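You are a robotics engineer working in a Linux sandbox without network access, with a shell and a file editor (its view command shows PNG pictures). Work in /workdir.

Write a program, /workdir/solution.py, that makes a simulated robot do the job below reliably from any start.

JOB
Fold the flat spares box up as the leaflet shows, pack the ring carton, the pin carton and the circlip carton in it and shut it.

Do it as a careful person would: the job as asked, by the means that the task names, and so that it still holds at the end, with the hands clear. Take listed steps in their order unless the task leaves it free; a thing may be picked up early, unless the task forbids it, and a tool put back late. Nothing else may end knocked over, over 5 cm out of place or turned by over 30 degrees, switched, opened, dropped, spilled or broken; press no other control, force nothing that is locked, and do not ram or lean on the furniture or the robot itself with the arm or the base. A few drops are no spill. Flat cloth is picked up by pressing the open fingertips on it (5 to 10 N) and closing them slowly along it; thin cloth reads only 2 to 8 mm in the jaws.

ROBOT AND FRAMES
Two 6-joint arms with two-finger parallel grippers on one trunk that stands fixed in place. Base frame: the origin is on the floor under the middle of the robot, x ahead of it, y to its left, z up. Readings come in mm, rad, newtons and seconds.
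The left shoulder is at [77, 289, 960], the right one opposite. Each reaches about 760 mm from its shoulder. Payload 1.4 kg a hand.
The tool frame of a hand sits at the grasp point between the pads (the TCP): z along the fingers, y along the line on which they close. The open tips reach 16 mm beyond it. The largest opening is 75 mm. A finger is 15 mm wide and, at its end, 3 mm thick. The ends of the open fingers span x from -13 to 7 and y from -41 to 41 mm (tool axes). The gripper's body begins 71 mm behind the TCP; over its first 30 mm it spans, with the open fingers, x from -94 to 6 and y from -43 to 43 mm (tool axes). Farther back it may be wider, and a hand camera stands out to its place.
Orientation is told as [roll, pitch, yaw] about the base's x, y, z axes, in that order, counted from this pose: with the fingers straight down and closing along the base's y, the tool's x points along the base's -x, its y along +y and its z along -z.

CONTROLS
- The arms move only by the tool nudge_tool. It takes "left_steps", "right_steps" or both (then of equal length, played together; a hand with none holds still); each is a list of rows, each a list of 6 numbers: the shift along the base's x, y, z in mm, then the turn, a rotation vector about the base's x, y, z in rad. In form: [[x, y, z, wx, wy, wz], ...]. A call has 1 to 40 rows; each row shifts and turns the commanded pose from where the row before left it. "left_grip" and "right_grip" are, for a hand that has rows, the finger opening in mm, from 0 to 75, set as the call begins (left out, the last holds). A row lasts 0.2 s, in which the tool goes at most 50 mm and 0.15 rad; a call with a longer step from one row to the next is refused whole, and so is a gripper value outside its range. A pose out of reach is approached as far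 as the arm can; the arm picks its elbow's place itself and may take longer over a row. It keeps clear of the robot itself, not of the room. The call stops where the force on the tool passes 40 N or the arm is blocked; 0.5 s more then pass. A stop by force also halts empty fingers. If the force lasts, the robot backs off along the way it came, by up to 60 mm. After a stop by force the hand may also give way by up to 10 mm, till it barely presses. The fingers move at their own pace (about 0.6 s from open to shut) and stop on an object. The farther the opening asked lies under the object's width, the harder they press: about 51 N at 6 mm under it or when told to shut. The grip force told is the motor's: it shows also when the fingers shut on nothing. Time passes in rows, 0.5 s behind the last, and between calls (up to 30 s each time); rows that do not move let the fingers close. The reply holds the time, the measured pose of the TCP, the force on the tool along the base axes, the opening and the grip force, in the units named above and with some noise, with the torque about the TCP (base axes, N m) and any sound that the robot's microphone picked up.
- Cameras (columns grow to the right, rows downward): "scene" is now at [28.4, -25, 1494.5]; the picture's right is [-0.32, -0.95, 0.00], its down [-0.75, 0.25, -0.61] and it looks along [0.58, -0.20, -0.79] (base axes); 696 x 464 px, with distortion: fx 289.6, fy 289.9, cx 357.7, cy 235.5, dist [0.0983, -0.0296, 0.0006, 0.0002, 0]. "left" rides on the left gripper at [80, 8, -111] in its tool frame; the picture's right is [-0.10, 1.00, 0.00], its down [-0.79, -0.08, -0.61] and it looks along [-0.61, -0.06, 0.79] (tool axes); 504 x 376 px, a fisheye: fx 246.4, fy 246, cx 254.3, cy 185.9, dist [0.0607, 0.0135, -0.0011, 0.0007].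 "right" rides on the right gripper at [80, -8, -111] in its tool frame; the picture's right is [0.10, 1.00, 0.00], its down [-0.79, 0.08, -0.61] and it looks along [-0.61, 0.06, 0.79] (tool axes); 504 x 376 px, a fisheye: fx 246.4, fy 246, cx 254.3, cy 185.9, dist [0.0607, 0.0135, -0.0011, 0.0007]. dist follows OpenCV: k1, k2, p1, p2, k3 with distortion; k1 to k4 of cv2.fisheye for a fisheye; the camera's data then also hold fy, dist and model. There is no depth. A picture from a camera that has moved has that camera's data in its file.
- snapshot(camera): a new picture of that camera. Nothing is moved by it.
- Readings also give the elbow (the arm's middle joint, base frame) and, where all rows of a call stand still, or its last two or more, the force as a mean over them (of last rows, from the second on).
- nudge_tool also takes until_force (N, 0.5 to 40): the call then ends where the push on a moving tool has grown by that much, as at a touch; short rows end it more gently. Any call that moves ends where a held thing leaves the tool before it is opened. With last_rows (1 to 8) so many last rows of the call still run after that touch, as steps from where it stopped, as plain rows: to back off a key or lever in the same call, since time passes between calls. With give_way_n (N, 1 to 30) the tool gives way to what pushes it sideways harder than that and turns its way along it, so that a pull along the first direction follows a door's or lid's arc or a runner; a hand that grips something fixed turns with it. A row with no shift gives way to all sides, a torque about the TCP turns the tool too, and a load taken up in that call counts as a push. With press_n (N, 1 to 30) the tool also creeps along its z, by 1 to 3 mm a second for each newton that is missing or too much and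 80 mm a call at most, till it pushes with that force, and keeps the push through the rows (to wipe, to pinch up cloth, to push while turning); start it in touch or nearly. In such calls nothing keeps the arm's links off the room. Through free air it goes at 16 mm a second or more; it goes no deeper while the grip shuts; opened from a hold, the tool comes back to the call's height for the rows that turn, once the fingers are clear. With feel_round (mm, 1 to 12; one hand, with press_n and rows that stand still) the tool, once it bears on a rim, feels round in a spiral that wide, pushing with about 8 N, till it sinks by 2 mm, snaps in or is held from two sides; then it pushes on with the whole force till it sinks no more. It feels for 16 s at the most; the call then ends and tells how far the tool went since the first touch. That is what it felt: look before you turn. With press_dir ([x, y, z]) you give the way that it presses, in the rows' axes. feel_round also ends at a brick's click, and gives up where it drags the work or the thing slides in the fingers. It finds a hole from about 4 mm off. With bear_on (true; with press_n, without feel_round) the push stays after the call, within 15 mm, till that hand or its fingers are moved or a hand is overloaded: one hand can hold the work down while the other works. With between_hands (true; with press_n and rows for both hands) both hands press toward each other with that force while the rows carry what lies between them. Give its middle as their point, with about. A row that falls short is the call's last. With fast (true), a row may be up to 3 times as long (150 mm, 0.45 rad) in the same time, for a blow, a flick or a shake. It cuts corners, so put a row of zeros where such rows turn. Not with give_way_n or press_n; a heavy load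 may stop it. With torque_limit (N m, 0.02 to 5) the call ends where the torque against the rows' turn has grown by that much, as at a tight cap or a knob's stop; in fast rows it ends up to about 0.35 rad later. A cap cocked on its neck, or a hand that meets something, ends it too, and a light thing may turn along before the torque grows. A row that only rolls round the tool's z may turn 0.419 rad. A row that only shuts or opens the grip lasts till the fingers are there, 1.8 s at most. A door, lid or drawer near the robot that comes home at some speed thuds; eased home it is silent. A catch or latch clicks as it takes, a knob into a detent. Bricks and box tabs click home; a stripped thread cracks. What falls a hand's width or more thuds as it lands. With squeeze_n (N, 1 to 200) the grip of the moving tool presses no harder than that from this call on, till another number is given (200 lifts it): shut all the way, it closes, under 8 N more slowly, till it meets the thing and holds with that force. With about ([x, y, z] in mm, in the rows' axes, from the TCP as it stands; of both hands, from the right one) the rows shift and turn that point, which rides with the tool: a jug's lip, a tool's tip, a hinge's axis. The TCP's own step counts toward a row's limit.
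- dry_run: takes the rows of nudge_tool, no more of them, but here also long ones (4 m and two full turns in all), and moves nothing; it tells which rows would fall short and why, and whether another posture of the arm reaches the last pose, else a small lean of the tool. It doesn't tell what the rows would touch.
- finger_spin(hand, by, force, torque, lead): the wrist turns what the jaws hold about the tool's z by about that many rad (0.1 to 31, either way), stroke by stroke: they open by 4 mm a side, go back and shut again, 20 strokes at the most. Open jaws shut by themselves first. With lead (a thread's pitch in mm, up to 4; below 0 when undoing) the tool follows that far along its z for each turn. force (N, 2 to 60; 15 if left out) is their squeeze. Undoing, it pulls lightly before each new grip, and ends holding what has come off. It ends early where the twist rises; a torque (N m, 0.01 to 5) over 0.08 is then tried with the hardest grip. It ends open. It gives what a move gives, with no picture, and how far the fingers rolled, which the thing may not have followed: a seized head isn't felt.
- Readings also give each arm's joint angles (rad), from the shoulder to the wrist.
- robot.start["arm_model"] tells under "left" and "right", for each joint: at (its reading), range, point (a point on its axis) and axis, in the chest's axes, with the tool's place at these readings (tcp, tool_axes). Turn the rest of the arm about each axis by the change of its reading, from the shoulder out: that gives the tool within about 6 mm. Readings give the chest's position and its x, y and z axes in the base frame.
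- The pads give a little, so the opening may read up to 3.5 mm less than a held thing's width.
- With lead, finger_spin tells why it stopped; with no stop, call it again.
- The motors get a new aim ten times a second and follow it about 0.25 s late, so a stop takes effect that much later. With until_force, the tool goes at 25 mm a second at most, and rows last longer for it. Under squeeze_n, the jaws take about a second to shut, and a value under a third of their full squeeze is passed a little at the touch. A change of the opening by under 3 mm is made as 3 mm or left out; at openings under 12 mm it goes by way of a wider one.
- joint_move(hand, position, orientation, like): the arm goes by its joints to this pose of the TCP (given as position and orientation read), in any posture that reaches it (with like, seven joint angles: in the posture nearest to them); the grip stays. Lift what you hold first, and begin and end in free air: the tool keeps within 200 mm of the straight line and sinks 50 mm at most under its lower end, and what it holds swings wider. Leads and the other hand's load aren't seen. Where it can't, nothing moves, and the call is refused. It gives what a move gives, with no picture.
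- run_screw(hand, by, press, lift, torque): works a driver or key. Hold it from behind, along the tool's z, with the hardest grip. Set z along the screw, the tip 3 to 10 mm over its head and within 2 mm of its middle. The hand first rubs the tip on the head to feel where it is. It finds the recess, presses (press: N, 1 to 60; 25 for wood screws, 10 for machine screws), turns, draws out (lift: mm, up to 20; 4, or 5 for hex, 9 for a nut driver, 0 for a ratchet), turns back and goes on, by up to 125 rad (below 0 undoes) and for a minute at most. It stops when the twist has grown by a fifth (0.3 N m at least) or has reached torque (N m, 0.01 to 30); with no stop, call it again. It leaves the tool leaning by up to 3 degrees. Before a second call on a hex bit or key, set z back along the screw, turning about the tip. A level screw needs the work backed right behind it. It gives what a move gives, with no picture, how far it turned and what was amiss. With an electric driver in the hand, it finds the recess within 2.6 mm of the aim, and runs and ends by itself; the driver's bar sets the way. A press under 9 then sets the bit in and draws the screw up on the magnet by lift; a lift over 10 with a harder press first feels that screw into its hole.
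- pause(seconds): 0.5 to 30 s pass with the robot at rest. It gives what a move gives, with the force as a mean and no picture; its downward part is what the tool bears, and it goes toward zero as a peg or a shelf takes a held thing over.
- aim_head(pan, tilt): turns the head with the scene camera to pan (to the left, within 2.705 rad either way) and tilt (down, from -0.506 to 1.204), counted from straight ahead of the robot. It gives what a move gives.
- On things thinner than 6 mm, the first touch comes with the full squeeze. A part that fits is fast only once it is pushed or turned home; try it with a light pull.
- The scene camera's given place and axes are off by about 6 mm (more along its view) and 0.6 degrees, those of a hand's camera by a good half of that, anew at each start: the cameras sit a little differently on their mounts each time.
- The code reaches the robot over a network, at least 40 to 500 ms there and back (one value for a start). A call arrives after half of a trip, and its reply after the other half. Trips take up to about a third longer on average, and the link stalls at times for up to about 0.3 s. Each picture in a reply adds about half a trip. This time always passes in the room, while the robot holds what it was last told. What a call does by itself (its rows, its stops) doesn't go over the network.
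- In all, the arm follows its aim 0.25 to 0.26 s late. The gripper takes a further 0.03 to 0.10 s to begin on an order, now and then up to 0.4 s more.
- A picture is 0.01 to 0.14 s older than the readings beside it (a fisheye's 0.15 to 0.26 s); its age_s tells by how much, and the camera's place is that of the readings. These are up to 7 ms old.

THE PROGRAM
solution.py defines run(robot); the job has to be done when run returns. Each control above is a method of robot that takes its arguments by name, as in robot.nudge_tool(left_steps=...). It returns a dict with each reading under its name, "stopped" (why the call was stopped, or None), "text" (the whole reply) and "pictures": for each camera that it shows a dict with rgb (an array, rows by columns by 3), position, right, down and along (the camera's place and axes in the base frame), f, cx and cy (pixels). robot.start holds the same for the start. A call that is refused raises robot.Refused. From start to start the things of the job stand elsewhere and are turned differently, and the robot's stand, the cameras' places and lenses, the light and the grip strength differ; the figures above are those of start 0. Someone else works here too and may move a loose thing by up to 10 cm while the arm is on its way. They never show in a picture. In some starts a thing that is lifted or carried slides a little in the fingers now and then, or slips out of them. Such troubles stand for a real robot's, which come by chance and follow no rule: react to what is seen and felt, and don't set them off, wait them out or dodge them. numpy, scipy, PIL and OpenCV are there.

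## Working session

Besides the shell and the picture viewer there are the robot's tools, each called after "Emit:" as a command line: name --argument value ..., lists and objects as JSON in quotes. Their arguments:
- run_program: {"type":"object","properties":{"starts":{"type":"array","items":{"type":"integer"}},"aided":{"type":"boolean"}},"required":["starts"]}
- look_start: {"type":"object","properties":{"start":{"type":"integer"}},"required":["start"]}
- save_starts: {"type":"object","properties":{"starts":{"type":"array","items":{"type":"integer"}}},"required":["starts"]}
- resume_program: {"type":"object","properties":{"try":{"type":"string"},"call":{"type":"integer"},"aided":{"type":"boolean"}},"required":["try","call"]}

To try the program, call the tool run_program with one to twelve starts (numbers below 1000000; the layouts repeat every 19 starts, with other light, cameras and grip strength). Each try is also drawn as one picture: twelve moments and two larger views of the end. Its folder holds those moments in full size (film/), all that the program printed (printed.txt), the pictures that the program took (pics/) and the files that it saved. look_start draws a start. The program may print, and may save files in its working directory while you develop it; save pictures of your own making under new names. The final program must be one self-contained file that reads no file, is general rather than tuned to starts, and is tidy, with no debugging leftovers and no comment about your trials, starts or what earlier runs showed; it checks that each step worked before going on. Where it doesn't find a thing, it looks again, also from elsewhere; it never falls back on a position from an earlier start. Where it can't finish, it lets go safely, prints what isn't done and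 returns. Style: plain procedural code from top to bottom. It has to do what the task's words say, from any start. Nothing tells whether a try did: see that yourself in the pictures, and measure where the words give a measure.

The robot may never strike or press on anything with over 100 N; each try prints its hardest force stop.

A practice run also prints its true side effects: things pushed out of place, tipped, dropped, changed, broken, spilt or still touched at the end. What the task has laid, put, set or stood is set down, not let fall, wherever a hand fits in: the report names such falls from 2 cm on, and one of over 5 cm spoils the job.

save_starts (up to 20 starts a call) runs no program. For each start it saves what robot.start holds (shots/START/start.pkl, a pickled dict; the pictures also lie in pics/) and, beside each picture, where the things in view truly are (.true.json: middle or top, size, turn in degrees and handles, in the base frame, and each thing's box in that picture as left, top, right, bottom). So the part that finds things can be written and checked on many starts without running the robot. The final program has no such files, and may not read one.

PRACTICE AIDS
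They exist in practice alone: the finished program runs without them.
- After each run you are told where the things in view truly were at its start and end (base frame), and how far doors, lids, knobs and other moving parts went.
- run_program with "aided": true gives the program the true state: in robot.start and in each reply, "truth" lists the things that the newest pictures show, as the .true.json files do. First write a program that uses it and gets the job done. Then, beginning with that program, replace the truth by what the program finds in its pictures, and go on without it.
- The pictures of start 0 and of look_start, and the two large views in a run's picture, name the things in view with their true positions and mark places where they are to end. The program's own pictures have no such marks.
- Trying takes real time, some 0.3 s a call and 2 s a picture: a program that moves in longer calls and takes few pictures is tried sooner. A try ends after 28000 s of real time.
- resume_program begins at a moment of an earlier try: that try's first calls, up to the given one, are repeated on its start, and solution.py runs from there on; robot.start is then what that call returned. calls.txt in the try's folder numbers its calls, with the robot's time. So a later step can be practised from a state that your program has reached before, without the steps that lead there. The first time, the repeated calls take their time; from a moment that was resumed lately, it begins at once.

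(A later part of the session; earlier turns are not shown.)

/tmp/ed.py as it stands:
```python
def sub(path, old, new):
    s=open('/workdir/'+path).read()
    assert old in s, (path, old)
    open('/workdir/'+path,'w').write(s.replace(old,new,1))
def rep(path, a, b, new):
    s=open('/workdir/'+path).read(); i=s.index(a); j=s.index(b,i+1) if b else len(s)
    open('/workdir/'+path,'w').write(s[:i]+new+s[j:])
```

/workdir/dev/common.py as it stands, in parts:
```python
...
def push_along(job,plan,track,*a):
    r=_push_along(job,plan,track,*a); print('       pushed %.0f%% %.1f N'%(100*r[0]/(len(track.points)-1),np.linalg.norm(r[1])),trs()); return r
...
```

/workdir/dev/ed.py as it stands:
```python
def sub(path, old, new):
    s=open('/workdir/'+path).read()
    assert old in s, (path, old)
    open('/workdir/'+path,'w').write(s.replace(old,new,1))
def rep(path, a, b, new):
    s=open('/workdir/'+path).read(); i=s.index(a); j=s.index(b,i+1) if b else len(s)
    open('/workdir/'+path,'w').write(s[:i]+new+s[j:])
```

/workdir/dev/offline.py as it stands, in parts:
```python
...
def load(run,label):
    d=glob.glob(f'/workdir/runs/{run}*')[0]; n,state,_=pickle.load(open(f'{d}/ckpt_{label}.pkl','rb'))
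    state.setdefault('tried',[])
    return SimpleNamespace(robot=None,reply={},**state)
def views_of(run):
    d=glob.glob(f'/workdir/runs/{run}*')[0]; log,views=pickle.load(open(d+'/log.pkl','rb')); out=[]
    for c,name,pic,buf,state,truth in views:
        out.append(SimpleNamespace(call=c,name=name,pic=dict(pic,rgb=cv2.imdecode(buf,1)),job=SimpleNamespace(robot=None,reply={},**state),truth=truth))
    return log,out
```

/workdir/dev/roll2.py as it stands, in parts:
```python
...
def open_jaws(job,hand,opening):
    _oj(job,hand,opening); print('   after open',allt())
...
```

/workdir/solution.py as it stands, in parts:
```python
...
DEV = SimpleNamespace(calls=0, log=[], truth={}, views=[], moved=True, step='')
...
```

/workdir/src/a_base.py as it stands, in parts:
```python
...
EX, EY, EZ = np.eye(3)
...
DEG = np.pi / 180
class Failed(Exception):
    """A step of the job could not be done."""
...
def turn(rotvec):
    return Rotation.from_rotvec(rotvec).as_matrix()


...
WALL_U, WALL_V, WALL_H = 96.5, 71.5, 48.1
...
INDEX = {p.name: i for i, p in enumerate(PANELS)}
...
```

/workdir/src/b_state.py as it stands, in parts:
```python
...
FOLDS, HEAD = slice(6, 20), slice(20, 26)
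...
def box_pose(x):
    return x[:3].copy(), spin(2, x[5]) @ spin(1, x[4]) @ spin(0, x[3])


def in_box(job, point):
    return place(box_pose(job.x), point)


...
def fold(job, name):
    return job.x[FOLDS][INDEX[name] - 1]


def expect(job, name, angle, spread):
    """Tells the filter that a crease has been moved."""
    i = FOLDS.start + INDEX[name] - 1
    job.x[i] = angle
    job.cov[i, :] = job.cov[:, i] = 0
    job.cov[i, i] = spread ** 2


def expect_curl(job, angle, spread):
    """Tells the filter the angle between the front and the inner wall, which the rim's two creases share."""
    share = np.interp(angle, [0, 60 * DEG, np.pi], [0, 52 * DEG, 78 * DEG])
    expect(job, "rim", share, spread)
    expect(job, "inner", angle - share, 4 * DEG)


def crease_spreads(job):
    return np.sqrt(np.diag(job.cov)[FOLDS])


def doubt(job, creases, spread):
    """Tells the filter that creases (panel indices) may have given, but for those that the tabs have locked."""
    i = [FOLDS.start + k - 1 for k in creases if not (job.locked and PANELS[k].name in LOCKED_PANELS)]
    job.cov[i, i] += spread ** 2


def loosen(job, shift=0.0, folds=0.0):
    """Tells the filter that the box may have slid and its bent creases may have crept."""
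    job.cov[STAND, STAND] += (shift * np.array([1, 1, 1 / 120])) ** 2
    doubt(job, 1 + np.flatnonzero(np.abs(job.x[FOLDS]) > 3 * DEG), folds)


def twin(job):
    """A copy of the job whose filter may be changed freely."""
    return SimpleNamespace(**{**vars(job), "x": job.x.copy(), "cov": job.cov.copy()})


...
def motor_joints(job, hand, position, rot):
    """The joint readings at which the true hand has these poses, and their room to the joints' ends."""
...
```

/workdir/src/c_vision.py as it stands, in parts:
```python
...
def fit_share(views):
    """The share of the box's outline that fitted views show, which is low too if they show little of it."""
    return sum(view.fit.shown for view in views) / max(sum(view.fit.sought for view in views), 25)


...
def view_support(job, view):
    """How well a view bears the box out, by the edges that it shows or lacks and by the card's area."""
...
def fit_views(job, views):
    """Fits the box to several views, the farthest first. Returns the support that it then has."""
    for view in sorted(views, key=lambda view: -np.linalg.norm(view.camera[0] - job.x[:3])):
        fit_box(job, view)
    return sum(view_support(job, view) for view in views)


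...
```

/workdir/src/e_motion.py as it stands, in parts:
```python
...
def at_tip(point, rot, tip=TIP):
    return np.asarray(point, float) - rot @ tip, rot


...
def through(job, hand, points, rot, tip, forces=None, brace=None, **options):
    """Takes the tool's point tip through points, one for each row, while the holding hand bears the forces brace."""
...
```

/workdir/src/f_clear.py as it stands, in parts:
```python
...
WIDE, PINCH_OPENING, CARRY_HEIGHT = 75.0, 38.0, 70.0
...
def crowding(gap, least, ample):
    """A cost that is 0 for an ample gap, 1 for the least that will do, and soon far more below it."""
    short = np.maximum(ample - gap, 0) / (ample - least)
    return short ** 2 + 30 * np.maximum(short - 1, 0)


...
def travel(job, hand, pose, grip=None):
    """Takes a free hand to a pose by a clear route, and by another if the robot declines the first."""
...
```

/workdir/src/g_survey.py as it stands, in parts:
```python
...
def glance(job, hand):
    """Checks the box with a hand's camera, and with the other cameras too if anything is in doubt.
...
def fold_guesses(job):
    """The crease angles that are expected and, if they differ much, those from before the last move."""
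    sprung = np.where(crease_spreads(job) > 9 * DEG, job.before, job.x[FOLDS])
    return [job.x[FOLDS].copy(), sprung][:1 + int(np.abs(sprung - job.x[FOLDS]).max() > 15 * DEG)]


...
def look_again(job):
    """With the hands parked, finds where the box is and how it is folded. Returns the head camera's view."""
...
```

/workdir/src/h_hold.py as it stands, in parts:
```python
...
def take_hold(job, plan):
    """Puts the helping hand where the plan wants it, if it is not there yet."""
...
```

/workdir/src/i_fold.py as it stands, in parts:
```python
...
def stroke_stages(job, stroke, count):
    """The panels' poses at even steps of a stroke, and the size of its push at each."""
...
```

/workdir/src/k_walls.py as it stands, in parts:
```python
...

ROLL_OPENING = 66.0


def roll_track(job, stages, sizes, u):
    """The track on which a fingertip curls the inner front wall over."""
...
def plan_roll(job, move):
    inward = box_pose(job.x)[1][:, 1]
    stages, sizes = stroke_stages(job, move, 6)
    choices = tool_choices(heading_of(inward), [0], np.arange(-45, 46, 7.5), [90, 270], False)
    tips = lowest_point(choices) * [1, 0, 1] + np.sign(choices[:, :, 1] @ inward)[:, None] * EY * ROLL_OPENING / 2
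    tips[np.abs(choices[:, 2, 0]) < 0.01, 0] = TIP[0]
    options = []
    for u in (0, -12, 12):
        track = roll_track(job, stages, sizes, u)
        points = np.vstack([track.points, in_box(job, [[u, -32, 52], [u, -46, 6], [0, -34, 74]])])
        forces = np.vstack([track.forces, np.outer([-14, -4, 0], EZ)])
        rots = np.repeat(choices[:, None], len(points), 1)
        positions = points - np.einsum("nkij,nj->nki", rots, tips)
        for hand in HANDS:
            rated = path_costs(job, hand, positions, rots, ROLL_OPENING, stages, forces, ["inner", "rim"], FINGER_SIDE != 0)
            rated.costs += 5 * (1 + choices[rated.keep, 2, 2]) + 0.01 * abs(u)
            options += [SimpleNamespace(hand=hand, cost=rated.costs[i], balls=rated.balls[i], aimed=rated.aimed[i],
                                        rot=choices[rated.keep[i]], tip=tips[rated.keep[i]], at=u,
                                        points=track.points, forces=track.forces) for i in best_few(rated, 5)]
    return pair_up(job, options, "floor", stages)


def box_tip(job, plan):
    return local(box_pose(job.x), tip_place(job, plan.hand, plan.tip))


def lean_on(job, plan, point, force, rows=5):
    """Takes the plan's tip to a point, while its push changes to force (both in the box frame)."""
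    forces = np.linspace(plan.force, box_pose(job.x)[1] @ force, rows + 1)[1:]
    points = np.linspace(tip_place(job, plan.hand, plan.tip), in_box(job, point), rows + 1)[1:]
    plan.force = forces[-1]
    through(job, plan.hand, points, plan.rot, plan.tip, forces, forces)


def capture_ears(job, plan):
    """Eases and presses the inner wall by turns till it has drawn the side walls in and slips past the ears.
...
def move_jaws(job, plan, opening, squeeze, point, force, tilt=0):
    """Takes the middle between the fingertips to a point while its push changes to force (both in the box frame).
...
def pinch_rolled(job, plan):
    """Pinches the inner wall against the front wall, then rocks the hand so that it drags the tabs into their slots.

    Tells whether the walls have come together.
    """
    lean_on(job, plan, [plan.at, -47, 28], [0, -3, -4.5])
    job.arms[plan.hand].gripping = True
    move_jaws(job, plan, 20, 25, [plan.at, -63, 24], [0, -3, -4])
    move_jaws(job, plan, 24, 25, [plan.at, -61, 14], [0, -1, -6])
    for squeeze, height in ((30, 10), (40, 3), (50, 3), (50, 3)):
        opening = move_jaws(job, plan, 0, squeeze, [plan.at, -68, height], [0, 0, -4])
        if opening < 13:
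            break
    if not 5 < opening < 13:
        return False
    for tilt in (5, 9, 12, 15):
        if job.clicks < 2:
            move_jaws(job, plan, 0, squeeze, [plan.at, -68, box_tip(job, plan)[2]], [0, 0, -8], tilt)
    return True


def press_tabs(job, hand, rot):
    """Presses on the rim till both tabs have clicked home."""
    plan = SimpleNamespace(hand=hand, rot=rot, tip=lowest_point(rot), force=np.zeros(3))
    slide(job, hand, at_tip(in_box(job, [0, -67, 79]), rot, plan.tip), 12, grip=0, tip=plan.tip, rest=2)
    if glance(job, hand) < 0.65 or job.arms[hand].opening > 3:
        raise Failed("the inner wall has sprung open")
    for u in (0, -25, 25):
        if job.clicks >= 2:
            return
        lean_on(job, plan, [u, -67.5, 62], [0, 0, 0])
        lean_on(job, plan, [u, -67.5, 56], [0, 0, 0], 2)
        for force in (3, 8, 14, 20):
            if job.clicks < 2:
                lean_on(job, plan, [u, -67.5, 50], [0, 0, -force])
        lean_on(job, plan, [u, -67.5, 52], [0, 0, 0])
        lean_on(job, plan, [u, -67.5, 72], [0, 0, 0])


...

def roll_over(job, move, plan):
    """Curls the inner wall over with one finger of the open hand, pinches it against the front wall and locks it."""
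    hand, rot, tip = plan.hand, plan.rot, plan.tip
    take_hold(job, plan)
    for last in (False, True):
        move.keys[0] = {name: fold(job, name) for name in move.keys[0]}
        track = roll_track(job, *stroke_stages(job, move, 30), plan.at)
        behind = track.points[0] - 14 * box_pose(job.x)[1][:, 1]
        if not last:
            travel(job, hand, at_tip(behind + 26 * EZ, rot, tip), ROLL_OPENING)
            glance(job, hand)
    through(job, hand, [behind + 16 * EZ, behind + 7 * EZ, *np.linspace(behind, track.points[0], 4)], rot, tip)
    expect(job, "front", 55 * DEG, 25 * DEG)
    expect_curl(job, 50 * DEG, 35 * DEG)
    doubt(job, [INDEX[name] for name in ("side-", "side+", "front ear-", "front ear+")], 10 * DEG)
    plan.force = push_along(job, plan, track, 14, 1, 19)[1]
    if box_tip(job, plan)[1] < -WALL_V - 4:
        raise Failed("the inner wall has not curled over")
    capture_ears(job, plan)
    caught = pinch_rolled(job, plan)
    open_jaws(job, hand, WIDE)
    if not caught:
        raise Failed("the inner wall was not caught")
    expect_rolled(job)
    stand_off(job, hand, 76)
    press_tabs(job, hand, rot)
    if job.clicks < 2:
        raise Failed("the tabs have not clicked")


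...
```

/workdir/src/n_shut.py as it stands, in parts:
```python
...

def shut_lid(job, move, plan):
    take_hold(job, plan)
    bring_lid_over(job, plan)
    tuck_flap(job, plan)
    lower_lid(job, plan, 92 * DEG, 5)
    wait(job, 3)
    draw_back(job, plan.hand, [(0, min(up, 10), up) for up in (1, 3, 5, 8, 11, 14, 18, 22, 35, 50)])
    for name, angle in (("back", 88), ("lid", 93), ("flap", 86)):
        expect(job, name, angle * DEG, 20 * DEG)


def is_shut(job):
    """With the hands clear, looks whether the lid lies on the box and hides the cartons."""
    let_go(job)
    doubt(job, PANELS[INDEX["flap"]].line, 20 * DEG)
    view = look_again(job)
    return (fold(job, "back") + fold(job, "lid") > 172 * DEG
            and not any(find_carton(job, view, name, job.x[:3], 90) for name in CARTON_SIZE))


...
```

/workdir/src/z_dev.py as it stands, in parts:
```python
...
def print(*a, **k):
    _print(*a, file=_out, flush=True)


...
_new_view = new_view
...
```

```bash
cd /workdir && grep -n "def path_costs" -A42 src/f_clear.py; grep -n "def crowding" -A6 src/*.py; grep -n "def motor_joints" -A16 src/*.py; sed -n 95,208p src/j_slide.py
```

```text
86:def path_costs(job, hand, positions, rots, opening, stages, forces, touched=(), touching=NEAR_TIP):
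87-    """Rates candidate paths (first axis). stages has the panels' poses at each step (second axis)."""
88-    q, room = motor_joints(job, hand, positions, rots)
89-    costs = crowding(room.min(1), 0.06, 0.35) + 40 * (np.abs(np.diff(q, axis=1)) > 1.2).any((1, 2))
90-    keep = np.flatnonzero(costs < 6)
91-    balls = arm_balls(hand, q[keep], positions[keep], rots[keep], opening)
92-    gaps = room_gaps(job, balls)
93-    for k, poses in enumerate(stages):
94-        gaps[:, k] = np.minimum(gaps[:, k], card_gaps(poses, balls[:, k], touched, touching))
95-    costs = costs[keep] + crowding((gaps / np.where(FINGER_SIDE != 0, 1.0, 2.0)).min((1, 2), initial=99), 3, 10)
96-    keep, balls, costs = keep[costs < 8], balls[costs < 8], costs[costs < 8]
97-    aimed, room = aimed_balls(hand, q[keep], np.broadcast_to(forces, q.shape[:2] + np.shape(forces)[-1:])[keep], opening)
98-    costs += crowding(room.min(1), 0.03, 0.12) + crowding(shelf_gaps(aimed).min((1, 2), initial=99), 6, 22)
99-    costs += crowding(MOST_LEAD - lead_size(aimed[..., 0, :] - balls[..., 0, :]).max(1, initial=0), -8, 20)
100-    costs += job.variety * job.random.random(len(costs))
101-    return SimpleNamespace(keep=keep, costs=costs, balls=balls, aimed=aimed)
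102-
103-
104-def hand_gaps(job, hand, q, opening, poses):
105-    """The balls of a free hand at these joint positions, and its clearance at each."""
106-    position, rot = true_chain(job, hand, q, 0.0)[:2]
107-    balls = arm_balls(hand, q, position, rot, opening)
108-    gaps = np.minimum(room_gaps(job, balls), card_gaps(poses, balls)).min(1)
109-    gaps = np.minimum(gaps, (balls[:, NEAR_TIP, 2].min(1) - table_height(job) - 6))
110-    if job.arms[hand].load is not None:
111-        load = position[:, None] + turned(rot, job.arms[hand].load)
112-        apart = [panel_distance(panel, pose, load) for panel, pose in zip(PANELS, poses)]
113-        gaps = np.minimum(gaps, np.min(apart + [thing_gaps(job, load), load[..., 2] - table_height(job)], (0, 2)))
114-    other = job.arms[OTHER[hand]]
115-    aimed = aimed_balls(OTHER[hand], other.aim, np.zeros(3), other.opening)[0]
116-    return balls, np.minimum(gaps, arms_gap(balls, np.array([present_balls(job, OTHER[hand]), aimed])) - 12)
117-
118-
119-def random_step(job, hand, q):
120-    """Joint positions near q, more often higher up and nearer to where the hand parks."""
121-    random = job.random
122-    position, rot = true_chain(job, hand, q, 0.0)[:2]
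123-    home = motor_joints(job, hand, *park_pose(hand))[0]
124-    way = (EZ * random.uniform(0.2, 1) + unit((ARM_BASE[hand] - position) * [1, 1, 0]) * random.uniform(0, 0.7)
125-           + random.normal(0, 0.35, 3) * [1, 1, 0])
126-    step, room = motor_joints(job, hand, position + random.uniform(20, 110) * way, rot)
127-    if room < 0.1 or random.random() < 0.3:
128-        step = q + (home - q) * random.uniform(0, 0.5, 6) + random.normal(0, 0.08, 6) - [0, 0.1, 0, 0, 0, 0]
src/f_clear.py:74:def crowding(gap, least, ample):
src/f_clear.py-75-    """A cost that is 0 for an ample gap, 1 for the least that will do, and soon far more below it."""
src/f_clear.py-76-    short = np.maximum(ample - gap, 0) / (ample - least)
src/f_clear.py-77-    return short ** 2 + 30 * np.maximum(short - 1, 0)
src/f_clear.py-78-
src/f_clear.py-79-
src/f_clear.py-80-def aimed_balls(hand, q, forces, opening):
src/b_state.py:154:def motor_joints(job, hand, position, rot):
src/b_state.py-155-    """The joint readings at which the true hand has these poses, and their room to the joints' ends."""
src/b_state.py-156-    joints, foot, _ = arm_errors(job, hand)
src/b_state.py-157-    lean = (ARM_BASE[hand] + foot[:3], turn(foot[3:]))
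src/b_state.py-158-    true, room = solve_joints(hand, local(lean, position) + ARM_BASE[hand], lean[1].T @ rot)
src/b_state.py-159-    q = true - joints[0]
src/b_state.py-160-    q = true - (joint_terms(hand, q, 0.0) * joints).sum(-2)
src/b_state.py-161-    bend = q[..., 2] - np.arctan2(FOREARM[2], FOREARM[0])
src/b_state.py-162-    spare_reach = (UPPER_ARM + np.linalg.norm(FOREARM)) * (np.cos(0.1) - np.cos(bend / 2))
src/b_state.py-163-    slack = np.min([np.minimum(q - JOINT_LOW, JOINT_HIGH - q).min(-1), bend - 0.2, spare_reach / 100], 0)
src/b_state.py-164-    return q, np.where(room < -0.1, room, slack)
src/b_state.py-165-
src/b_state.py-166-
src/b_state.py-167-def camera_mount(job, hand):
src/b_state.py-168-    mount, error = job.arms[hand].mount, arm_errors(job, hand)[2]
src/b_state.py-169-    return mount[0] + error[:3], turn(error[3:]) @ mount[1]
src/b_state.py-170-
    origins[:-1, 2] += 3
    stopped = follow(job, {hand: (origins + axes @ held[0], axes @ held[1])})
    tool = tool_pose(job, hand)
    rot = tool[1] @ held[1].T
    job.x[STAND] = *(tool[0] - rot @ held[0])[:2], heading_of(rot[:, 0])
    loosen(job, 6, 3 * DEG)
    if stopped or job.arms[hand].opening < thickness - 1.2:
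        raise Failed("the box did not follow the hand")
    stand_off(job, hand)
    aim_head(job, heading_of(job.x))
    glance(job, hand)


def imagined(job, stand):
    """A copy of the job with the box at another place and both hands free."""
    trial = twin(job)
    trial.x[STAND] = stand
    trial.arms = {hand: SimpleNamespace(**{**vars(arm), "holds": None}) for hand, arm in job.arms.items()}
    return trial


def stands_to_try(job, liked):
    """Free places for the box, well apart, from those nearest to a liked one or to its mirror image on."""
    liked = liked + [(x, -y, 180 - yaw) for x, y, yaw in liked]
    stands = grid_points(np.arange(260, 541, 15), np.arange(-300, 301, 15), np.arange(-180, 180, 7.5) * DEG)

    def apart(other):
        offsets = stands - other
        return np.hypot(np.hypot(offsets[:, 0], 0.6 * offsets[:, 1]), 130 * wrap(offsets[:, 2]))

    ranks = np.min([apart([x, y, yaw * DEG]) for x, y, yaw in liked], 0) + 0.12 * apart(job.x[STAND])
    ranks += 25 * (np.cos(stands[:, 2]) * np.cos(job.x[5]) < 0)
    nearest = np.argsort(ranks)[:12000]
    stands, ranks = stands[nearest], ranks[nearest]
    costs = stand_costs(job, stands)
    ranks = np.where(costs < 1.5, ranks + 25 * costs, np.inf)
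    picks = []
    while len(picks) < 80 and np.isfinite(ranks.min()):
        picks.append(stands[ranks.argmin()])
        ranks[apart(picks[-1]) < 32] = np.inf
    return picks


def slide_for(job, move, total):
    """The pieces of a slide to a place at which a move costs clearly less than total; none if there is no such place."""
    best, pieces = total - 1, []
    for tried, stand in enumerate(stands_to_try(job, move.liked)):
        if best < move.fair - 1 + 0.12 * tried and (pieces or tried > 24):
            break
        total = move.planner(imagined(job, stand), move).total
        way = plan_slide(job, stand) if total < best else None
        if way:
            best, pieces = total, way
    return pieces


def find_plan(job, move):
    """Plans a move. Where the hands cannot do it well, the box is first slid to a better place."""
    plan = move.planner(job, move)
    for _ in range(3):
        pieces = slide_for(job, move, plan.total) if plan.total > move.fair and len(wall_pinches(job)[0]) else []
        if not pieces:
            break
        for piece in pieces:
            slide_box(job, piece)
        plan = move.planner(job, move)
    if plan is NO_PLAN:
        raise Failed("the hands cannot get at the box")
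    return plan


def put_back(job, hand):
    """Sets a carton that a hand still holds up in the air down where it was taken."""
    arm = job.arms[hand]
    if arm.load is None or arm.opening < 12 or place(tool_pose(job, hand), arm.load)[:, 2].min() < job.x[2] + 10:
        return
    position, rot = arm.taken
    if np.linalg.norm((tool_pose(job, hand)[0] - position)[:2]) > 60:
        travel(job, hand, (position + CARRY_HEIGHT * EZ, rot))
    slide(job, hand, (position + 20 * EZ, rot), 14)
    slide(job, hand, (position - EZ, rot), 6, free=False, rest=1)


def let_go(job):
    """Frees both hands, the one that holds the box down last, and parks them."""
    for hand in sorted(HANDS, key=lambda h: job.arms[h].holds is not None):
        put_back(job, hand)
        if np.linalg.norm(tool_pose(job, hand)[0] - park_pose(hand)[0]) > 40:
            stand_off(job, hand, np.clip(job.x[2] + 72 - tip_place(job, hand)[2], 45, 75))
    first, second = sorted(HANDS, key=lambda h: -tool_pose(job, h)[0][2])
    try:
        park(job, first)
    except Failed:
        stand_off(job, first)
    park(job, second)
    park(job, first)


def try_move(job, move, attempt):
    """Plans and plays a move; later attempts go about it differently. After trouble it lets go and looks again."""
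    job.variety, job.before = 0.5 * attempt, job.x[FOLDS].copy()
    job.tried = job.tried if attempt else []
    try:
        job.tried = job.tried + [find_plan(job, move)]
        move.player(job, move, job.tried[-1])
    except (Failed, job.robot.Refused):
        let_go(job)
        doubt(job, PANELS[INDEX[move.panel]].line, 20 * DEG)
        look_again(job)
    if (job.x[FOLDS] - job.before).max() > 8 * DEG:
        job.tried = []
    job.variety = 0.0
```

```bash
cd /workdir && python3 - <<'EOF'
exec(open('/workdir/dev/ed.py').read())
f='src/k_walls.py'
sub(f,'ROLL_OPENING = 66.0\n','ROLL_OPENING = 66.0\nROCK_TILTS = (5, 9, 12, 15)  # degrees by which the hand that pinches the walls is rocked into the box\n')
sub(f,'''    options = []
    for u in (0, -12, 12):
        track = roll_track(job, stages, sizes, u)''','''    rocked, options = turn(-ROCK_TILTS[-1] * DEG * box_pose(job.x)[1][:, 0]) @ choices, []
    for u in (0, -12, 12):
        track = roll_track(job, stages, sizes, u)''')
sub(f,'''            rated.costs += 5 * (1 + choices[rated.keep, 2, 2]) + 0.01 * abs(u)
''','''            room = motor_joints(job, hand, *at_tip(in_box(job, [u, -68, 8]), rocked))[1]
            rated.costs += (5 * (1 + choices[:, 2, 2]) + crowding(room, 0.02, 0.1))[rated.keep] + 0.01 * abs(u)
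''')
sub(f,'''    for tilt in (5, 9, 12, 15):
        if job.clicks < 2:
            move_jaws(job, plan, 0, squeeze, [plan.at, -68, box_tip(job, plan)[2]], [0, 0, -8], tilt)
    return True
''','''    for tilt in ROCK_TILTS:
        if job.clicks < 2:
            move_jaws(job, plan, 0, squeeze, [plan.at, -68, box_tip(job, plan)[2]], [0, 0, -8], tilt)
    move_jaws(job, plan, 26, squeeze, [plan.at, -68, box_tip(job, plan)[2] + 4], [0, 0, 0], 5)
    return True
''')
rep(f,'def roll_over(job, move, plan):','    open_jaws(job, hand, WIDE)\n    if not caught','''def curl_over(job, move, plan):
    """Curls the inner wall over with one finger of the open hand, till it hangs down inside the box."""
    hand, rot, tip = plan.hand, plan.rot, plan.tip
    for last in (False, True):
        move.keys[0] = {name: fold(job, name) for name in move.keys[0]}
        track = roll_track(job, *stroke_stages(job, move, 30), plan.at)
        behind = track.points[0] - 14 * box_pose(job.x)[1][:, 1]
        if not last:
            travel(job, hand, at_tip(behind + 26 * EZ, rot, tip), ROLL_OPENING)
            glance(job, hand)
    through(job, hand, [behind + 16 * EZ, behind + 7 * EZ, *np.linspace(behind, track.points[0], 4)], rot, tip)
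    expect(job, "front", 55 * DEG, 25 * DEG)
    expect_curl(job, 50 * DEG, 35 * DEG)
    doubt(job, [INDEX[name] for name in ("side-", "side+", "front ear-", "front ear+")], 10 * DEG)
    plan.force = push_along(job, plan, track, 14, 1, 19)[1]
    if box_tip(job, plan)[1] < -WALL_V - 4:
        raise Failed("the inner wall has not curled over")
    capture_ears(job, plan)


def straddle_front(job, plan):
    """Lowers the open hand over a front wall whose inner wall hangs down already."""
    travel(job, plan.hand, at_tip(in_box(job, [plan.at, -38, 76]), plan.rot, plan.tip), ROLL_OPENING)
    glance(job, plan.hand)
    plan.force = np.zeros(3)
    lean_on(job, plan, [plan.at, -40, 40], [0, 0, 0])


def roll_over(job, move, plan):
    """Rolls the inner wall into the box, pinches it against the front wall and locks it."""
    hand = plan.hand
    take_hold(job, plan)
    if fold(job, "front") > 80 * DEG and fold(job, "rim") + fold(job, "inner") > 160 * DEG:
        straddle_front(job, plan)
    else:
        curl_over(job, move, plan)
    caught = pinch_rolled(job, plan)
''')
sub(f,'    press_tabs(job, hand, rot)\n','    press_tabs(job, hand, plan.rot)\n')
f='src/n_shut.py'
sub(f,'''    for name, angle in (("back", 88), ("lid", 93), ("flap", 86)):
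        expect(job, name, angle * DEG, 20 * DEG)
''','''    expect_shut(job, 20 * DEG)
''')
sub(f,'def shut_lid(job, move, plan):','''def expect_shut(job, spread):
    for name, angle in (("back", 88), ("lid", 93), ("flap", 86)):
        expect(job, name, angle * DEG, spread)


def shut_lid(job, move, plan):''')
sub(f,'''    view = look_again(job)
    return (fold''','''    view, shut = look_again(job), twin(job)
    expect_shut(shut, 2 * DEG)
    loosen(shut, 5)
    if fit_views(shut, [view]) > view_support(job, view):
        job.x, job.cov = shut.x, shut.cov
    return (fold''')
EOF
sed -n '/^def roll_over/,/^def roll_move/p' src/k_walls.py; ./build.py all && cat > dev/shutcheck.py <<'EOF'
exec(open('/workdir/dev/offline.py').read())
cv2.setNumThreads(1)
for d in sorted(glob.glob('/workdir/runs/'+sys.argv[1])):
    if not os.path.exists(d+'/ckpt_shut_box.pkl'): continue
    run=os.path.basename(d); log,V=views_of(run); c0=pickle.load(open(d+'/ckpt_shut_box.pkl','rb'))[0]
    for i,v in enumerate(V):
        if v.name!='scene' or v.call<c0+8: continue
        T={}; [T.update(u.truth) for u in V[i:i+3] if u.call<=v.call+2]
        t=[T.get(n,{}).get('now',np.nan) for n in ('back wall','lid')]
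        g=V[i:i+3]
        if len(g)<3 or [u.name for u in g]!=['scene','left','right'] or g[2].call-v.call!=2: continue
        job=v.job; views=[_new_view(u.job,u.name,u.pic) for u in g]; fits=[]
        for folds in fold_guesses(job):
            trial=twin(job); trial.x[FOLDS]=folds; _read(trial,views)
            doubt(trial, 1 + np.flatnonzero((crease_spreads(job) > 9 * DEG) | (job.x[FOLDS] > 30 * DEG)), 12 * DEG)
            fits.append((_read(trial,views),_fit_share(views[:1]),trial))
        _,share,job=max(fits,key=lambda f:f[0])
        shut=twin(job); expect_shut(shut,2*DEG); loosen(shut,5); a=fit_views(shut,views[:1]); b=view_support(job,views[0])
        print(run,v.call,'true %.0f %.0f'%tuple(t),'read %.0f %.0f share %.2f sup %.0f'%(fold(job,'back')/DEG,fold(job,'lid')/DEG,share,b),'| shut %.0f %.0f share %.2f sup %.0f'%(fold(shut,'back')/DEG,fold(shut,'lid')/DEG,_fit_share(views[:1]),a),flush=True)
EOF
(python3 dev/shutcheck.py '118*' > /tmp/sc1.txt 2>&1 & python3 dev/shutcheck.py '11[34]*' > /tmp/sc2.txt 2>&1; wait); cat /tmp/sc1.txt /tmp/sc2.txt
```

```text
def roll_over(job, move, plan):
    """Rolls the inner wall into the box, pinches it against the front wall and locks it."""
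    hand = plan.hand
    take_hold(job, plan)
    if fold(job, "front") > 80 * DEG and fold(job, "rim") + fold(job, "inner") > 160 * DEG:
        straddle_front(job, plan)
    else:
        curl_over(job, move, plan)
    caught = pinch_rolled(job, plan)
    open_jaws(job, hand, WIDE)
    if not caught:
        raise Failed("the inner wall was not caught")
    expect_rolled(job)
    stand_off(job, hand, 76)
    press_tabs(job, hand, plan.rot)
    if job.clicks < 2:
        raise Failed("the tabs have not clicked")


def roll_move(job):
Still running in the background as job /tmp/bash_jobs.1000/99c29adc82c3 (pid 25477).
```

```bash
cat /tmp/sc1.txt /tmp/sc2.txt; ps aux | grep shutcheck | head
```

```text
118_start130 590 true 88 94 read 87 92 share 0.99 sup 119 | shut 86 92 share 0.99 sup 118
118_start131 631 true 88 95 read 76 102 share 0.80 sup 117 | shut 84 94 share 0.99 sup 123
118_start131 654 true 88 95 read 84 94 share 0.97 sup 132 | shut 84 94 share 0.98 sup 127
118_start131 658 true 88 95 read 84 94 share 0.97 sup 122 | shut 84 94 share 0.97 sup 117
118_start132 744 true 88 95 read 87 98 share 0.96 sup 123 | shut 87 95 share 0.96 sup 113
118_start133 726 true 87 94 read 88 90 share 1.00 sup 113 | shut 87 93 share 1.00 sup 113
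118_start134 692 true 88 95 read 88 91 share 0.93 sup 110 | shut 87 91 share 0.93 sup 111
118_start135 725 true 88 95 read 83 95 share 0.98 sup 125 | shut 85 92 share 0.99 sup 124
118_start136 696 true 88 94 read 87 91 share 0.98 sup 122 | shut 87 91 share 0.98 sup 119
118_start137 604 true 88 95 read 85 92 share 0.96 sup 122 | shut 86 92 share 0.95 sup 119
118_start138 721 true 88 95 read 86 92 share 0.95 sup 127 | shut 86 92 share 0.98 sup 122
118_start139 627 true 88 95 read 88 91 share 1.00 sup 117 | shut 87 91 share 1.00 sup 119
118_start140 644 true 87 94 read 88 90 share 1.00 sup 115 | shut 87 91 share 1.00 sup 115
118_start141 693 true 88 94 read 90 94 share 0.99 sup 126 | shut 88 93 share 1.00 sup 116
113_start87 609 true 88 94 read 79 97 share 0.79 sup 127 | shut 86 92 share 0.98 sup 126
113_start88 596 true 88 95 read 88 91 share 1.00 sup 116 | shut 88 91 share 1.00 sup 114
113_start89 600 true 87 93 read 88 90 share 0.99 sup 127 | shut 87 91 share 0.99 sup 123
113_start90 693 true 88 94 read 86 92 share 0.98 sup 125 | shut 86 92 share 0.98 sup 123
113_start91 626 true 88 95 read 88 91 share 1.00 sup 114 | shut 87 92 share 1.00 sup 118
113_start92 588 true 88 95 read 88 90 share 1.00 sup 127 | shut 87 91 share 1.00 sup 126
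113_start93 624 true 87 95 read 83 96 share 0.96 sup 122 | shut 84 94 share 0.95 sup 123
113_start94 649 true 88 95 read 87 92 share 1.00 sup 118 | shut 86 92 share 1.00 sup 116
113_start95 676 true 88 94 read 88 90 share 1.00 sup 108 | shut 87 92 share 1.00 sup 111
113_start96 671 true 88 95 read 88 91 share 1.00 sup 111 | shut 88 91 share 1.00 sup 113
113_start97 628 true 88 94 read 87 91 share 1.00 sup 114 | shut 87 91 share 1.00 sup 114
114_start121 678 true 88 95 read 88 91 share 0.96 sup 128 | shut 87 92 share 0.96 sup 123
114_start122 724 true 88 95 read 88 91 share 0.99 sup 122 | shut 87 92 share 1.00 sup 120
114_start123 662 true 88 95 read 85 92 share 0.97 sup 123 | shut 84 93 share 0.97 sup 119
114_start124 635 true 48 32 read 92 -8 share 0.56 sup 112 | shut 88 93 share 0.42 sup 19
114_start124 641 true 48 32 read 44 37 share 0.96 sup 233 | shut 86 92 share 0.79 sup 84
114_start124 696 true 87 94 read 87 91 share 0.94 sup 124 | shut 86 91 share 0.95 sup 121
114_start125 632 true 49 33 read 55 29 share 0.92 sup 199 | shut 87 91 share 0.70 sup 65
agent    25510  0.0  0.0   4320  2624 ?        S    22:32   0:00 grep shutcheck
```

```bash
cd /workdir && kill 25487; python3 - <<'EOF'
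exec(open('/workdir/dev/ed.py').read())
sub('src/n_shut.py','    if fit_views(shut, [view]) > view_support(job, view):\n','    if fit_views(shut, [view]) > view_support(job, view) - 5 and fit_share([view]) > 0.9:\n')
EOF
cat dev/front5.py; ./build.py front5 118_start133 347 lock_front
```

```text
DEV_STEPS=DEV_STEPS[:5]
resume 118_start133 call 347
```

Emit:
resume_program --try "118_start133" --call 347 --aided true

```text
start 133: the program ran to its end; ended at 885 s after 28 calls; force stops 0; side effects: none; picture: runs/119_start133/film.png
truly, at the start (base frame, mm): flat spares box middle [484.0, 100.0, 741.0], turned -9.0 degrees; ring carton middle [482.0, -226.0, 749.0], turned -63.0 degrees; flat spares box inside top [484.0, 102.0, 743.0], turned -9.0 degrees; pin carton middle [589.0, -179.0, 750.0], turned -159.0 degrees; circlip carton middle [415.0, -128.0, 749.0], turned 177.0 degrees; flat spares box left side middle [365.0, 118.0, 741.0], turned to 0.0 degrees (shut 90.0, open 0.0); flat spares box left back ear middle [379.0, 212.0, 741.0], turned to 0.0 degrees (shut 90.0, open 0.0); flat spares box left front ear middle [350.0, 22.0, 741.0], turned to -0.0 degrees (shut 90.0, open 0.0); flat spares box front wall middle [470.0, 6.0, 741.0], turned to -0.0 degrees (shut 90.0, open 0.0); flat spares box back wall middle [498.0, 195.0, 741.0], turned to -0.0 degrees (shut 90.0, open 0.0); flat spares box left lid wing middle [403.0, 304.0, 741.0], turned to 0.0 degrees (shut 90.0, open 0.0); flat spares box wall top middle [466.0, -21.0, 741.0], turned to -0.0 degrees (shut 90.0, open 0.0); flat spares box inner wall middle [462.0, -48.0, 741.0], turned to -0.0 degrees (shut 90.0, open 0.0); flat spares box lid middle [511.0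, 285.0, 741.0], turned to -0.0 degrees (shut 90.0, open 0.0); flat spares box right side middle [603.0, 82.0, 741.0], turned to 0.0 degrees (shut 90.0, open 0.0); flat spares box right back ear middle [617.0, 177.0, 741.0], turned to 0.0 degrees (shut 90.0, open 0.0)
truly, at the end (base frame, mm): flat spares box middle [450.0, 53.0, 742.0], turned -1.0 degrees; ring carton middle [482.0, -226.0, 749.0], turned -63.0 degrees; flat spares box inside top [450.0, 55.0, 743.0], turned -1.0 degrees; pin carton middle [589.0, -179.0, 750.0], turned -159.0 degrees; circlip carton middle [415.0, -128.0, 749.0], turned 177.0 degrees; flat spares box left lid wing middle [345.0, 245.0, 742.0], turned to 0.0 degrees (shut 90.0, open 0.0); flat spares box lid flap middle [457.0, 326.0, 742.0], turned to 0.0 degrees (shut 90.0, open 0.0); flat spares box lid middle [455.0, 240.0, 741.0], turned to 0.0 degrees (shut 90.0, open 0.0); flat spares box left back ear middle [381.0, 131.0, 766.0], turned to 73.3 degrees (shut 90.0, open 0.0); flat spares box back wall middle [453.0, 149.0, 741.0], turned to -0.0 degrees (shut 90.0, open 0.0); flat spares box right lid wing middle [565.0, 240.0, 742.0], turned to 0.2 degrees (shut 90.0, open 0.0); flat spares box left side middle [353.0, 56.0, 766.0], turned to 88.8 degrees (shut 90.0, open 0.0); flat spares box right back ear middle [523.0, 125.0, 766.0], turned to 79.7 degrees (shut 90.0, open 0.0)
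truly, parts that move: flat spares box left side turns from 90 (shut) to 0 (open) degrees: 0 at the start, 0 to 135.3 on the way, 88.8 at the end; flat spares box left back ear turns from 90 (shut) to 0 (open) degrees: 0 at the start, -1.9 to 126.7 on the way, 73.3 at the end; flat spares box left front ear turns from 90 (shut) to 0 (open) degrees: -0 at the start, -1.9 to 129.6 on the way, 89.6 at the end; flat spares box front wall turns from 90 (shut) to 0 (open) degrees: -0 at the start, -0 to 98.4 on the way, 89.5 at the end; flat spares box back wall turns from 90 (shut) to 0 (open) degrees: -0 at the start, -0.3 to 0.6 on the way, -0 at the end; flat spares box left lid wing turns from 90 (shut) to 0 (open) degrees: 0 at the start, 0 to 0 on the way, 0 at the end; flat spares box wall top turns from 90 (shut) to 0 (open) degrees: -0 at the start, -0 to 98.6 on the way, 81.1 at the end; flat spares box inner wall turns from 90 (shut) to 0 (open) degrees: -0 at the start, -1.3 to 107.5 on the way, 98 at the end
```

```bash
cd /workdir && ./p "" 200
```

```text
== 119_start133
--- lock_front at call 347, clock 818
 347 >> slide l at [-96.3   0.   24. ] from [437. 188.  -7.] to [440.  60.   0.]
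 349 l 84/112 box 441 187 y-8 (-4 +2 +0) s- 89 fe- 90/115MISS be- 73 s+ 89 fe+ 90/102MISS be+ 80/77 fr 90/84 rim 77/84 in 102/93
 357 l 97/127 box 452 54 y-2 (-2 +4 +2) fe- 90/115MISS fe+ 90/101 in 100/93
 357 >> roll inner: r 0.6/1.4 at 0 z [ 26.  -0. -97.] hold [ 0. 40.] [ 20. -41. -89.] var 0.0 4s
 361 r 42/43 box 452 54 y-2 (-3 +6 +1) fe- 90/115MISS fe+ 90/100 in 100/94
   [364] heard: click, click
 371 r 36/36 box 452 52 y-1 (-3 +7 +0) rim 81
--- end at call 371, clock 873
```

```bash
cd /workdir && ./build.py final && wc solution.py && python3 - <<'EOF'
import ast,re,collections
s=open('/workdir/solution.py').read(); t=ast.parse(s)
defs=[];
for n in t.body:
    if isinstance(n,ast.FunctionDef): defs.append(n.name)
    elif isinstance(n,ast.Assign):
        defs+= [x.id for tg in n.targets for x in ast.walk(tg) if isinstance(x,ast.Name)]
    elif isinstance(n,(ast.Import,ast.ImportFrom)): defs+=[(a.asname or a.name) for a in n.names]
uses=collections.Counter(x.id for x in ast.walk(t) if isinstance(x,ast.Name) and isinstance(x.ctx,ast.Load))
print('unused',[d for d in defs if not uses[d]]); print('dups',[d for d,c in collections.Counter(defs).items() if c>1])
for n in ast.walk(t):
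    if isinstance(n,ast.FunctionDef):
        loads={x.id for x in ast.walk(n) if isinstance(x,ast.Name) and isinstance(x.ctx,ast.Load)}
        stores={x.id for x in ast.walk(n) if isinstance(x,ast.Name) and isinstance(x.ctx,ast.Store)}
        args={a.arg for a in n.args.args}
        u=(stores|args)-loads-{'_'}
        if u: print('in',n.name,u)
attrs=collections.Counter(x.attr for x in ast.walk(t) if isinstance(x,ast.Attribute) and isinstance(x.ctx,ast.Load))
sets={x.attr for x in ast.walk(t) if isinstance(x,ast.Attribute) and isinstance(x.ctx,ast.Store)}|{k.arg for x in ast.walk(t) if isinstance(x,ast.Call) and getattr(x.func,'id','')=='SimpleNamespace' for k in x.keywords if k.arg}
print('attrs never read',[a for a in sets if not attrs[a]])
print('long',[(i+1,len(l)) for i,l in enumerate(s.split('\n')) if len(l)>128], max(map(len,s.split('\n'))))
print([l.strip() for l in s.split('\n') if re.search(r'print\(|open\(|truth|DEV|pickle|debug',l)])
# defaults never overridden
calls=collections.defaultdict(list)
for x in ast.walk(t):
    if isinstance(x,ast.Call) and isinstance(x.func,ast.Name): calls[x.func.id].append(x)
for n in t.body:
    if isinstance(n,ast.FunctionDef):
        A=[a.arg for a in n.args.args]
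        for k in range(len(A)-len(n.args.defaults),len(A)):
            if calls[n.name] and not any(len(c.args)>k or any(isinstance(a,ast.Starred) for a in c.args) or any(w.arg in (A[k],None) for w in c.keywords) for c in calls[n.name]): print('default never set',n.name,A[k])
EOF
sed -n 1,125p src/a_base.py
```

```text
  3251  20330 159046 solution.py
unused ['run']
dups []
in lid_edge_move {'job'}
in plan_shut {'move'}
in shut_lid {'move'}
attrs never read ['turns', 'reply']
long [(1801, 130)] 130
['print(f"Stopped, as {trouble}. Not done: {\'; \'.join(what for what, _ in STEPS[k:])}.")', 'print("The box is folded, packed and shut.")', 'print(f"The hands are not both clear, as {trouble}.")']
default never set outline_samples step
default never set settle within
default never set settle tries
default never set lowest_point opening
"""Folds a flat mailer box, packs three cartons in it and shuts it.

Lengths are in mm and angles in rad unless a name says otherwise. A pose is a
pair (position, rotation matrix) in the robot's base frame. The box frame has
its origin in the middle of the floor panel, u along the creases of the front
and back walls, v toward the lid and w up.
"""
from types import SimpleNamespace

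import cv2
import numpy as np
from scipy.spatial.transform import Rotation

HANDS = ("left", "right")
OTHER = {"left": "right", "right": "left"}
EX, EY, EZ = np.eye(3)
DOWN = np.diag([-1.0, 1.0, -1.0])
DEG = np.pi / 180


class Failed(Exception):
    """A step of the job could not be done."""


# ---------------------------------------------------------------- geometry

def unit(v):
    v = np.asarray(v, float)
    return v / np.maximum(np.linalg.norm(v, axis=-1, keepdims=True), 1e-12)


def turn(rotvec):
    return Rotation.from_rotvec(rotvec).as_matrix()


def turn_between(start, end):
    return Rotation.from_matrix(end @ np.swapaxes(start, -1, -2)).as_rotvec()


def spin(axis, angle):
    """Rotation matrices about base axis 0, 1 or 2."""
    angle = np.asarray(angle, float)
    i, j = (axis + 1) % 3, (axis + 2) % 3
    m = np.zeros(angle.shape + (3, 3))
    m[..., axis, axis] = 1
    m[..., i, i] = m[..., j, j] = np.cos(angle)
    m[..., j, i] = np.sin(angle)
    m[..., i, j] = -np.sin(angle)
    return m


def place(pose, points):
    return np.asarray(points, float) @ pose[1].T + pose[0]


def local(pose, points):
    return (np.asarray(points, float) - pose[0]) @ pose[1]


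def turned(rot, points):
    return np.einsum("...ij,nj->...ni", rot, points)


def heading_of(way):
    return np.arctan2(way[1], way[0])


def between(table, at):
    """Rows of a table at fractional indices."""
    return np.stack([np.interp(at, np.arange(len(table)), column) for column in table.T], -1)


def wrap(angle):
    return (angle + np.pi) % (2 * np.pi) - np.pi


def project(lens, pose, points):
    """Pixels of base-frame points for a camera at pose."""
    q = local(pose, points)
    d = lens["dist"]
    if lens["model"] == "fisheye":
        r = np.hypot(q[..., 0], q[..., 1])
        angle = np.minimum(np.arctan2(r, q[..., 2]), 1.9)
        t = angle ** 2
        scale = angle * (1 + t * (d[0] + t * (d[1] + t * (d[2] + t * d[3])))) / np.maximum(r, 1e-9)
        x, y = q[..., 0] * scale, q[..., 1] * scale
    else:
        depth = np.maximum(q[..., 2], 1.0)
        a, b = q[..., 0] / depth, q[..., 1] / depth
        t = np.minimum(a * a + b * b, 3.0)
        k = 1 + t * (d[0] + t * (d[1] + t * d[4]))
        x = a * k + 2 * d[2] * a * b + d[3] * (t + 2 * a * a)
        y = b * k + 2 * d[3] * a * b + d[2] * (t + 2 * b * b)
    return np.stack([lens["f"] * x + lens["cx"], lens["fy"] * y + lens["cy"]], -1)


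def told_pose(picture):
    u, _, vt = np.linalg.svd(np.array([picture[k] for k in ("right", "down", "along")], float).T)
    return np.array(picture["position"], float), u @ vt


# ---------------------------------------------------------------- the arms

ARM_BASE = {"left": np.array([60.0, 300.0, 960.0]), "right": np.array([60.0, -300.0, 960.0])}
SHOULDER, UPPER_ARM, WRIST_DROP = 20.0, 264.0, 74.0
FOREARM = np.array([245.0, 0.0, 60.0])
WRIST_IN_TOOL = np.array([-44.0, 0.0, -166.3])
JOINT_LOW = np.array([-2.5, -1.536, 0.035, -1.536, -1.536, -2.059])
JOINT_HIGH = np.array([2.5, 2.059, 3.054, 1.536, 1.536, 2.059])
LINK_MASS = np.array([1.3, 0.95, 0.45, 0.4, 0.75])


def chain(hand, q):
    """Tool position and rotation, and a point on and the axis of each joint."""
    q = np.asarray(q, float)
    yaw = spin(2, q[..., 0])
    fore = q[..., 1] + q[..., 2] - np.pi / 2
    pitch = yaw @ spin(1, fore + q[..., 3] - np.pi / 2)
    side = pitch @ spin(0, q[..., 4])
    rot = side @ spin(2, q[..., 5]) @ DOWN
    shoulder = ARM_BASE[hand] + yaw[..., 0] * SHOULDER
    elbow = shoulder + (yaw @ spin(1, q[..., 1]))[..., 2] * UPPER_ARM
    knuckle = elbow + yaw @ spin(1, fore) @ FOREARM
    wrist = knuckle - pitch[..., 2] * WRIST_DROP
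    points = np.stack([ARM_BASE[hand] + 0 * wrist, shoulder, elbow, knuckle, wrist, wrist], -2)
```

```bash
cd /workdir && grep -n '#' solution.py | grep -v -- '# ------' | sed 's/^[0-9]*: *//' | awk '{i=index($0,"#"); print substr($0,i)}' | cut -c1-150; grep -- '# ------' solution.py | cut -c66-
```

```text
# The hand, in tool axes. A finger is a claw: rows give z, its x from and to, and its thickness.
# One Kalman filter holds the box's pose, its crease angles, the head camera's error and, for each
# arm, the errors that lie between its motors' readings and its true hand and camera.
# the box's x, y and yaw
# N m per rad between aim and reading
# rad per N m between reading and link
# channel, over channel, by
# how far the motors' aim may lie beyond the hand before the arm counts as blocked
# Rows: the joint at which a link begins, a share of its length, the radius, and a shift along the wrist's axis.
# N mm for each mm of crease, while it yields
# of the angle at which a crease is held for some seconds
# The hand is turned a little, so that the lowest corner of the pad meets the edge first.
# x, y and yaw (degrees) at which the hands get at the flat box well
# degrees by which the hand that pinches the walls is rocked into the box
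# the floor that wings and flap leave free
# the lid's angle at which the flap is pushed over the front wall
# Rows: back wall, lid and the hand's pitch in degrees, the finger's depth past the lid's edge, and its push.
# The finger goes low early: from higher up it would bend the lid first, and the wings would jam on the back ears.
- geometry
- the arms
- the box
- what is known
- seeing the box
- finding things on the table
- moving
- keeping clear
- looking round
- holding the box down
- bending creases
- prying a flat edge off the table
- sliding the box to where the hands can work
- walls and ears
- rolling the inner wall over
- back wall, wings and flap
- packing
- shutting the lid
- the job
```

```bash
cd /workdir && sed -n 1801p solution.py; grep -n "turns=\|\.turns\|\"turns\"\|reply\b" solution.py | cut -c1-170; grep -n "def lid_edge_move" -B1 -A8 solution.py; grep -n "lid_edge_move\|def outline_samples\|def settle\|def lowest_point\|def take_reply" -A0 solution.py; grep -n "def outline_samples" -A12 solution.py; grep -n "def lowest_point" -A6 solution.py; sed -n '/^def new_job/,/^def fold/p' solution.py | head -70
```

```text
    points = np.einsum("nij,nkj->nki", rots, claw_points(WIDE, [1]) * np.stack([1 + 0 * sides, sides, 1 + 0 * sides], 1)[:, None])
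324:def told_tool(reply, hand):
325:    rot = Rotation.from_euler("xyz", reply[hand + "_orientation"]).as_matrix() @ DOWN
326:    return np.array(reply[hand + "_position"], float), rot
333:    job = SimpleNamespace(robot=robot, x=np.zeros(len(spread)), cov=np.diag(spread ** 2), arms={}, reply=start,
504:def take_reply(job, reply):
505:    job.reply = reply
506:    job.clicks += sum(line.count("click") for line in reply["text"].splitlines() if line.startswith("heard"))
509:        q = solve_joints(hand, *told_tool(reply, hand))[0]
516:        arm.q, arm.opening = q, reply[hand + "_grip_width"]
1036:        reply = job.robot.nudge_tool(**call)
1037:        take_reply(job, reply)
1038:        if reply["stopped"] or "out of reach" in reply["text"]:
1039:            for hand in HANDS if reply["stopped"] else aims:
1041:            return reply["stopped"] or "out of reach"
1145:    take_reply(job, job.robot.pause(seconds=seconds))
1449:    take_reply(job, job.robot.aim_head(pan=float(pan), tilt=1.0))
1785:        rots = turn(between(getattr(track, "turns", 0 * track.points), rows)) @ plan.rot
3041:    return SimpleNamespace(stages=stages, points=np.stack(positions, 1), rots=rots, turns=turns, normals=normals,
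2752-
2753:def lid_edge_move(job):
2754-    return lift_move("lid", "flap", [(u, 292) for u in (0, -40, 40)], 40, {"back": 7 * DEG, "flap": 4 * DEG}, 45)
2755-
2756-
2757-def back_move(job):
2758-    ways = [angles_of(("back", "lid"), (max(10, fold(job, "back") / DEG), 42), (50, 32), (88, lid), (51, lid))
2759-            for lid in (12, 4)]
2760-    return SimpleNamespace(planner=plan_grip, player=scoop_and_turn, liked=FLAT_STANDS, fair=4.0, support="floor",
2761-                           panel="lid", ways=ways, spots=[(u, 234) for u in (-40, 0, 40)], grips=ANY_GRIP,
281:def outline_samples(step=5.0):
--
504:def take_reply(job, reply):
--
1120:def settle(job, hand, pose, tip=TIP, within=1.2, tries=4):
--
1591:def lowest_point(rot, opening=0.0):
--
2753:def lid_edge_move(job):
--
2770:        try_move(job, lid_edge_move(job) if low else back_move(job), max(attempt - 1, 0))
281:def outline_samples(step=5.0):
282-    """Points on the panels' edges: panel, place, outward normal, and whether the edge is a crease."""
283-    rows = []
284-    for k, panel in enumerate(PANELS):
285-        for a, b, normal in zip(panel.corners, np.roll(panel.corners, -1, 0), panel.normals):
286-            length = np.linalg.norm(b - a)
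287-            beyond = (a + b) / 2 + 0.5 * normal
288-            own = k > 0 and outside(PANELS[panel.parent], beyond) < 0
289-            if any(c.parent == k and outside(c, beyond) < 0 for c in PANELS) or length < 9:
290-                continue
291-            for s in np.linspace(3, length - 3, max(2, int(length / step))):
292-                p = a + (b - a) * s / length
293-                if panel.name == "inner" and normal[1] < -0.9:
1591:def lowest_point(rot, opening=0.0):
1592-    """The tool's point that is lowest at each of these rotations."""
1593-    points = claw_points(opening)
1594-    points = points[points[:, 2] == 16]
1595-    return points[turned(rot, points)[..., 2].argmin(-1)]
1596-
1597-
def new_job(robot):
    start = robot.start
    spread = np.concatenate([[1, 1, 15, 1e-4, 1e-4, 1e-2], [1e-3] * 14, [4, 4, 6, .008, .008, .008],
                             ARM_SPREAD, ARM_SPREAD])
    job = SimpleNamespace(robot=robot, x=np.zeros(len(spread)), cov=np.diag(spread ** 2), arms={}, reply=start,
                          cartons={}, packed={}, leaflet=(np.array([3000.0, 0, 0]), np.eye(3)), table=None,
                          footing=None, clicks=0, locked=False, before=np.zeros(len(PANELS) - 1), tried=[],
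                          variety=0.0, random=np.random.default_rng(0))
    job.x[2] = TABLE_GUESS + HALF_CARD
    for hand in HANDS:
        tool = told_tool(start, hand)
        camera = told_pose(start["pictures"][hand])
        q = solve_joints(hand, *tool)[0]
        job.arms[hand] = SimpleNamespace(
            q=q, aim=q.copy(), way=np.zeros(6), opening=start[hand + "_grip_width"], lost=0.001,
            mount=(local(tool, camera[0]), tool[1].T @ camera[1]), lag_scale=np.ones(6), holds=None,
            hold_aim=None, gripping=False, asked=75.0, load=None, taken=None)
    return job


def box_pose(x):
    return x[:3].copy(), spin(2, x[5]) @ spin(1, x[4]) @ spin(0, x[3])


def in_box(job, point):
    return place(box_pose(job.x), point)


def box_heading(job, way):
    """Base-frame heading of a level direction of the box frame."""
    return job.x[5] + heading_of(way)


def table_height(job):
    return job.x[2] - HALF_CARD


def present_panels(job):
    return panel_poses(box_pose(job.x), job.x[FOLDS])


def folded(job, angles):
```

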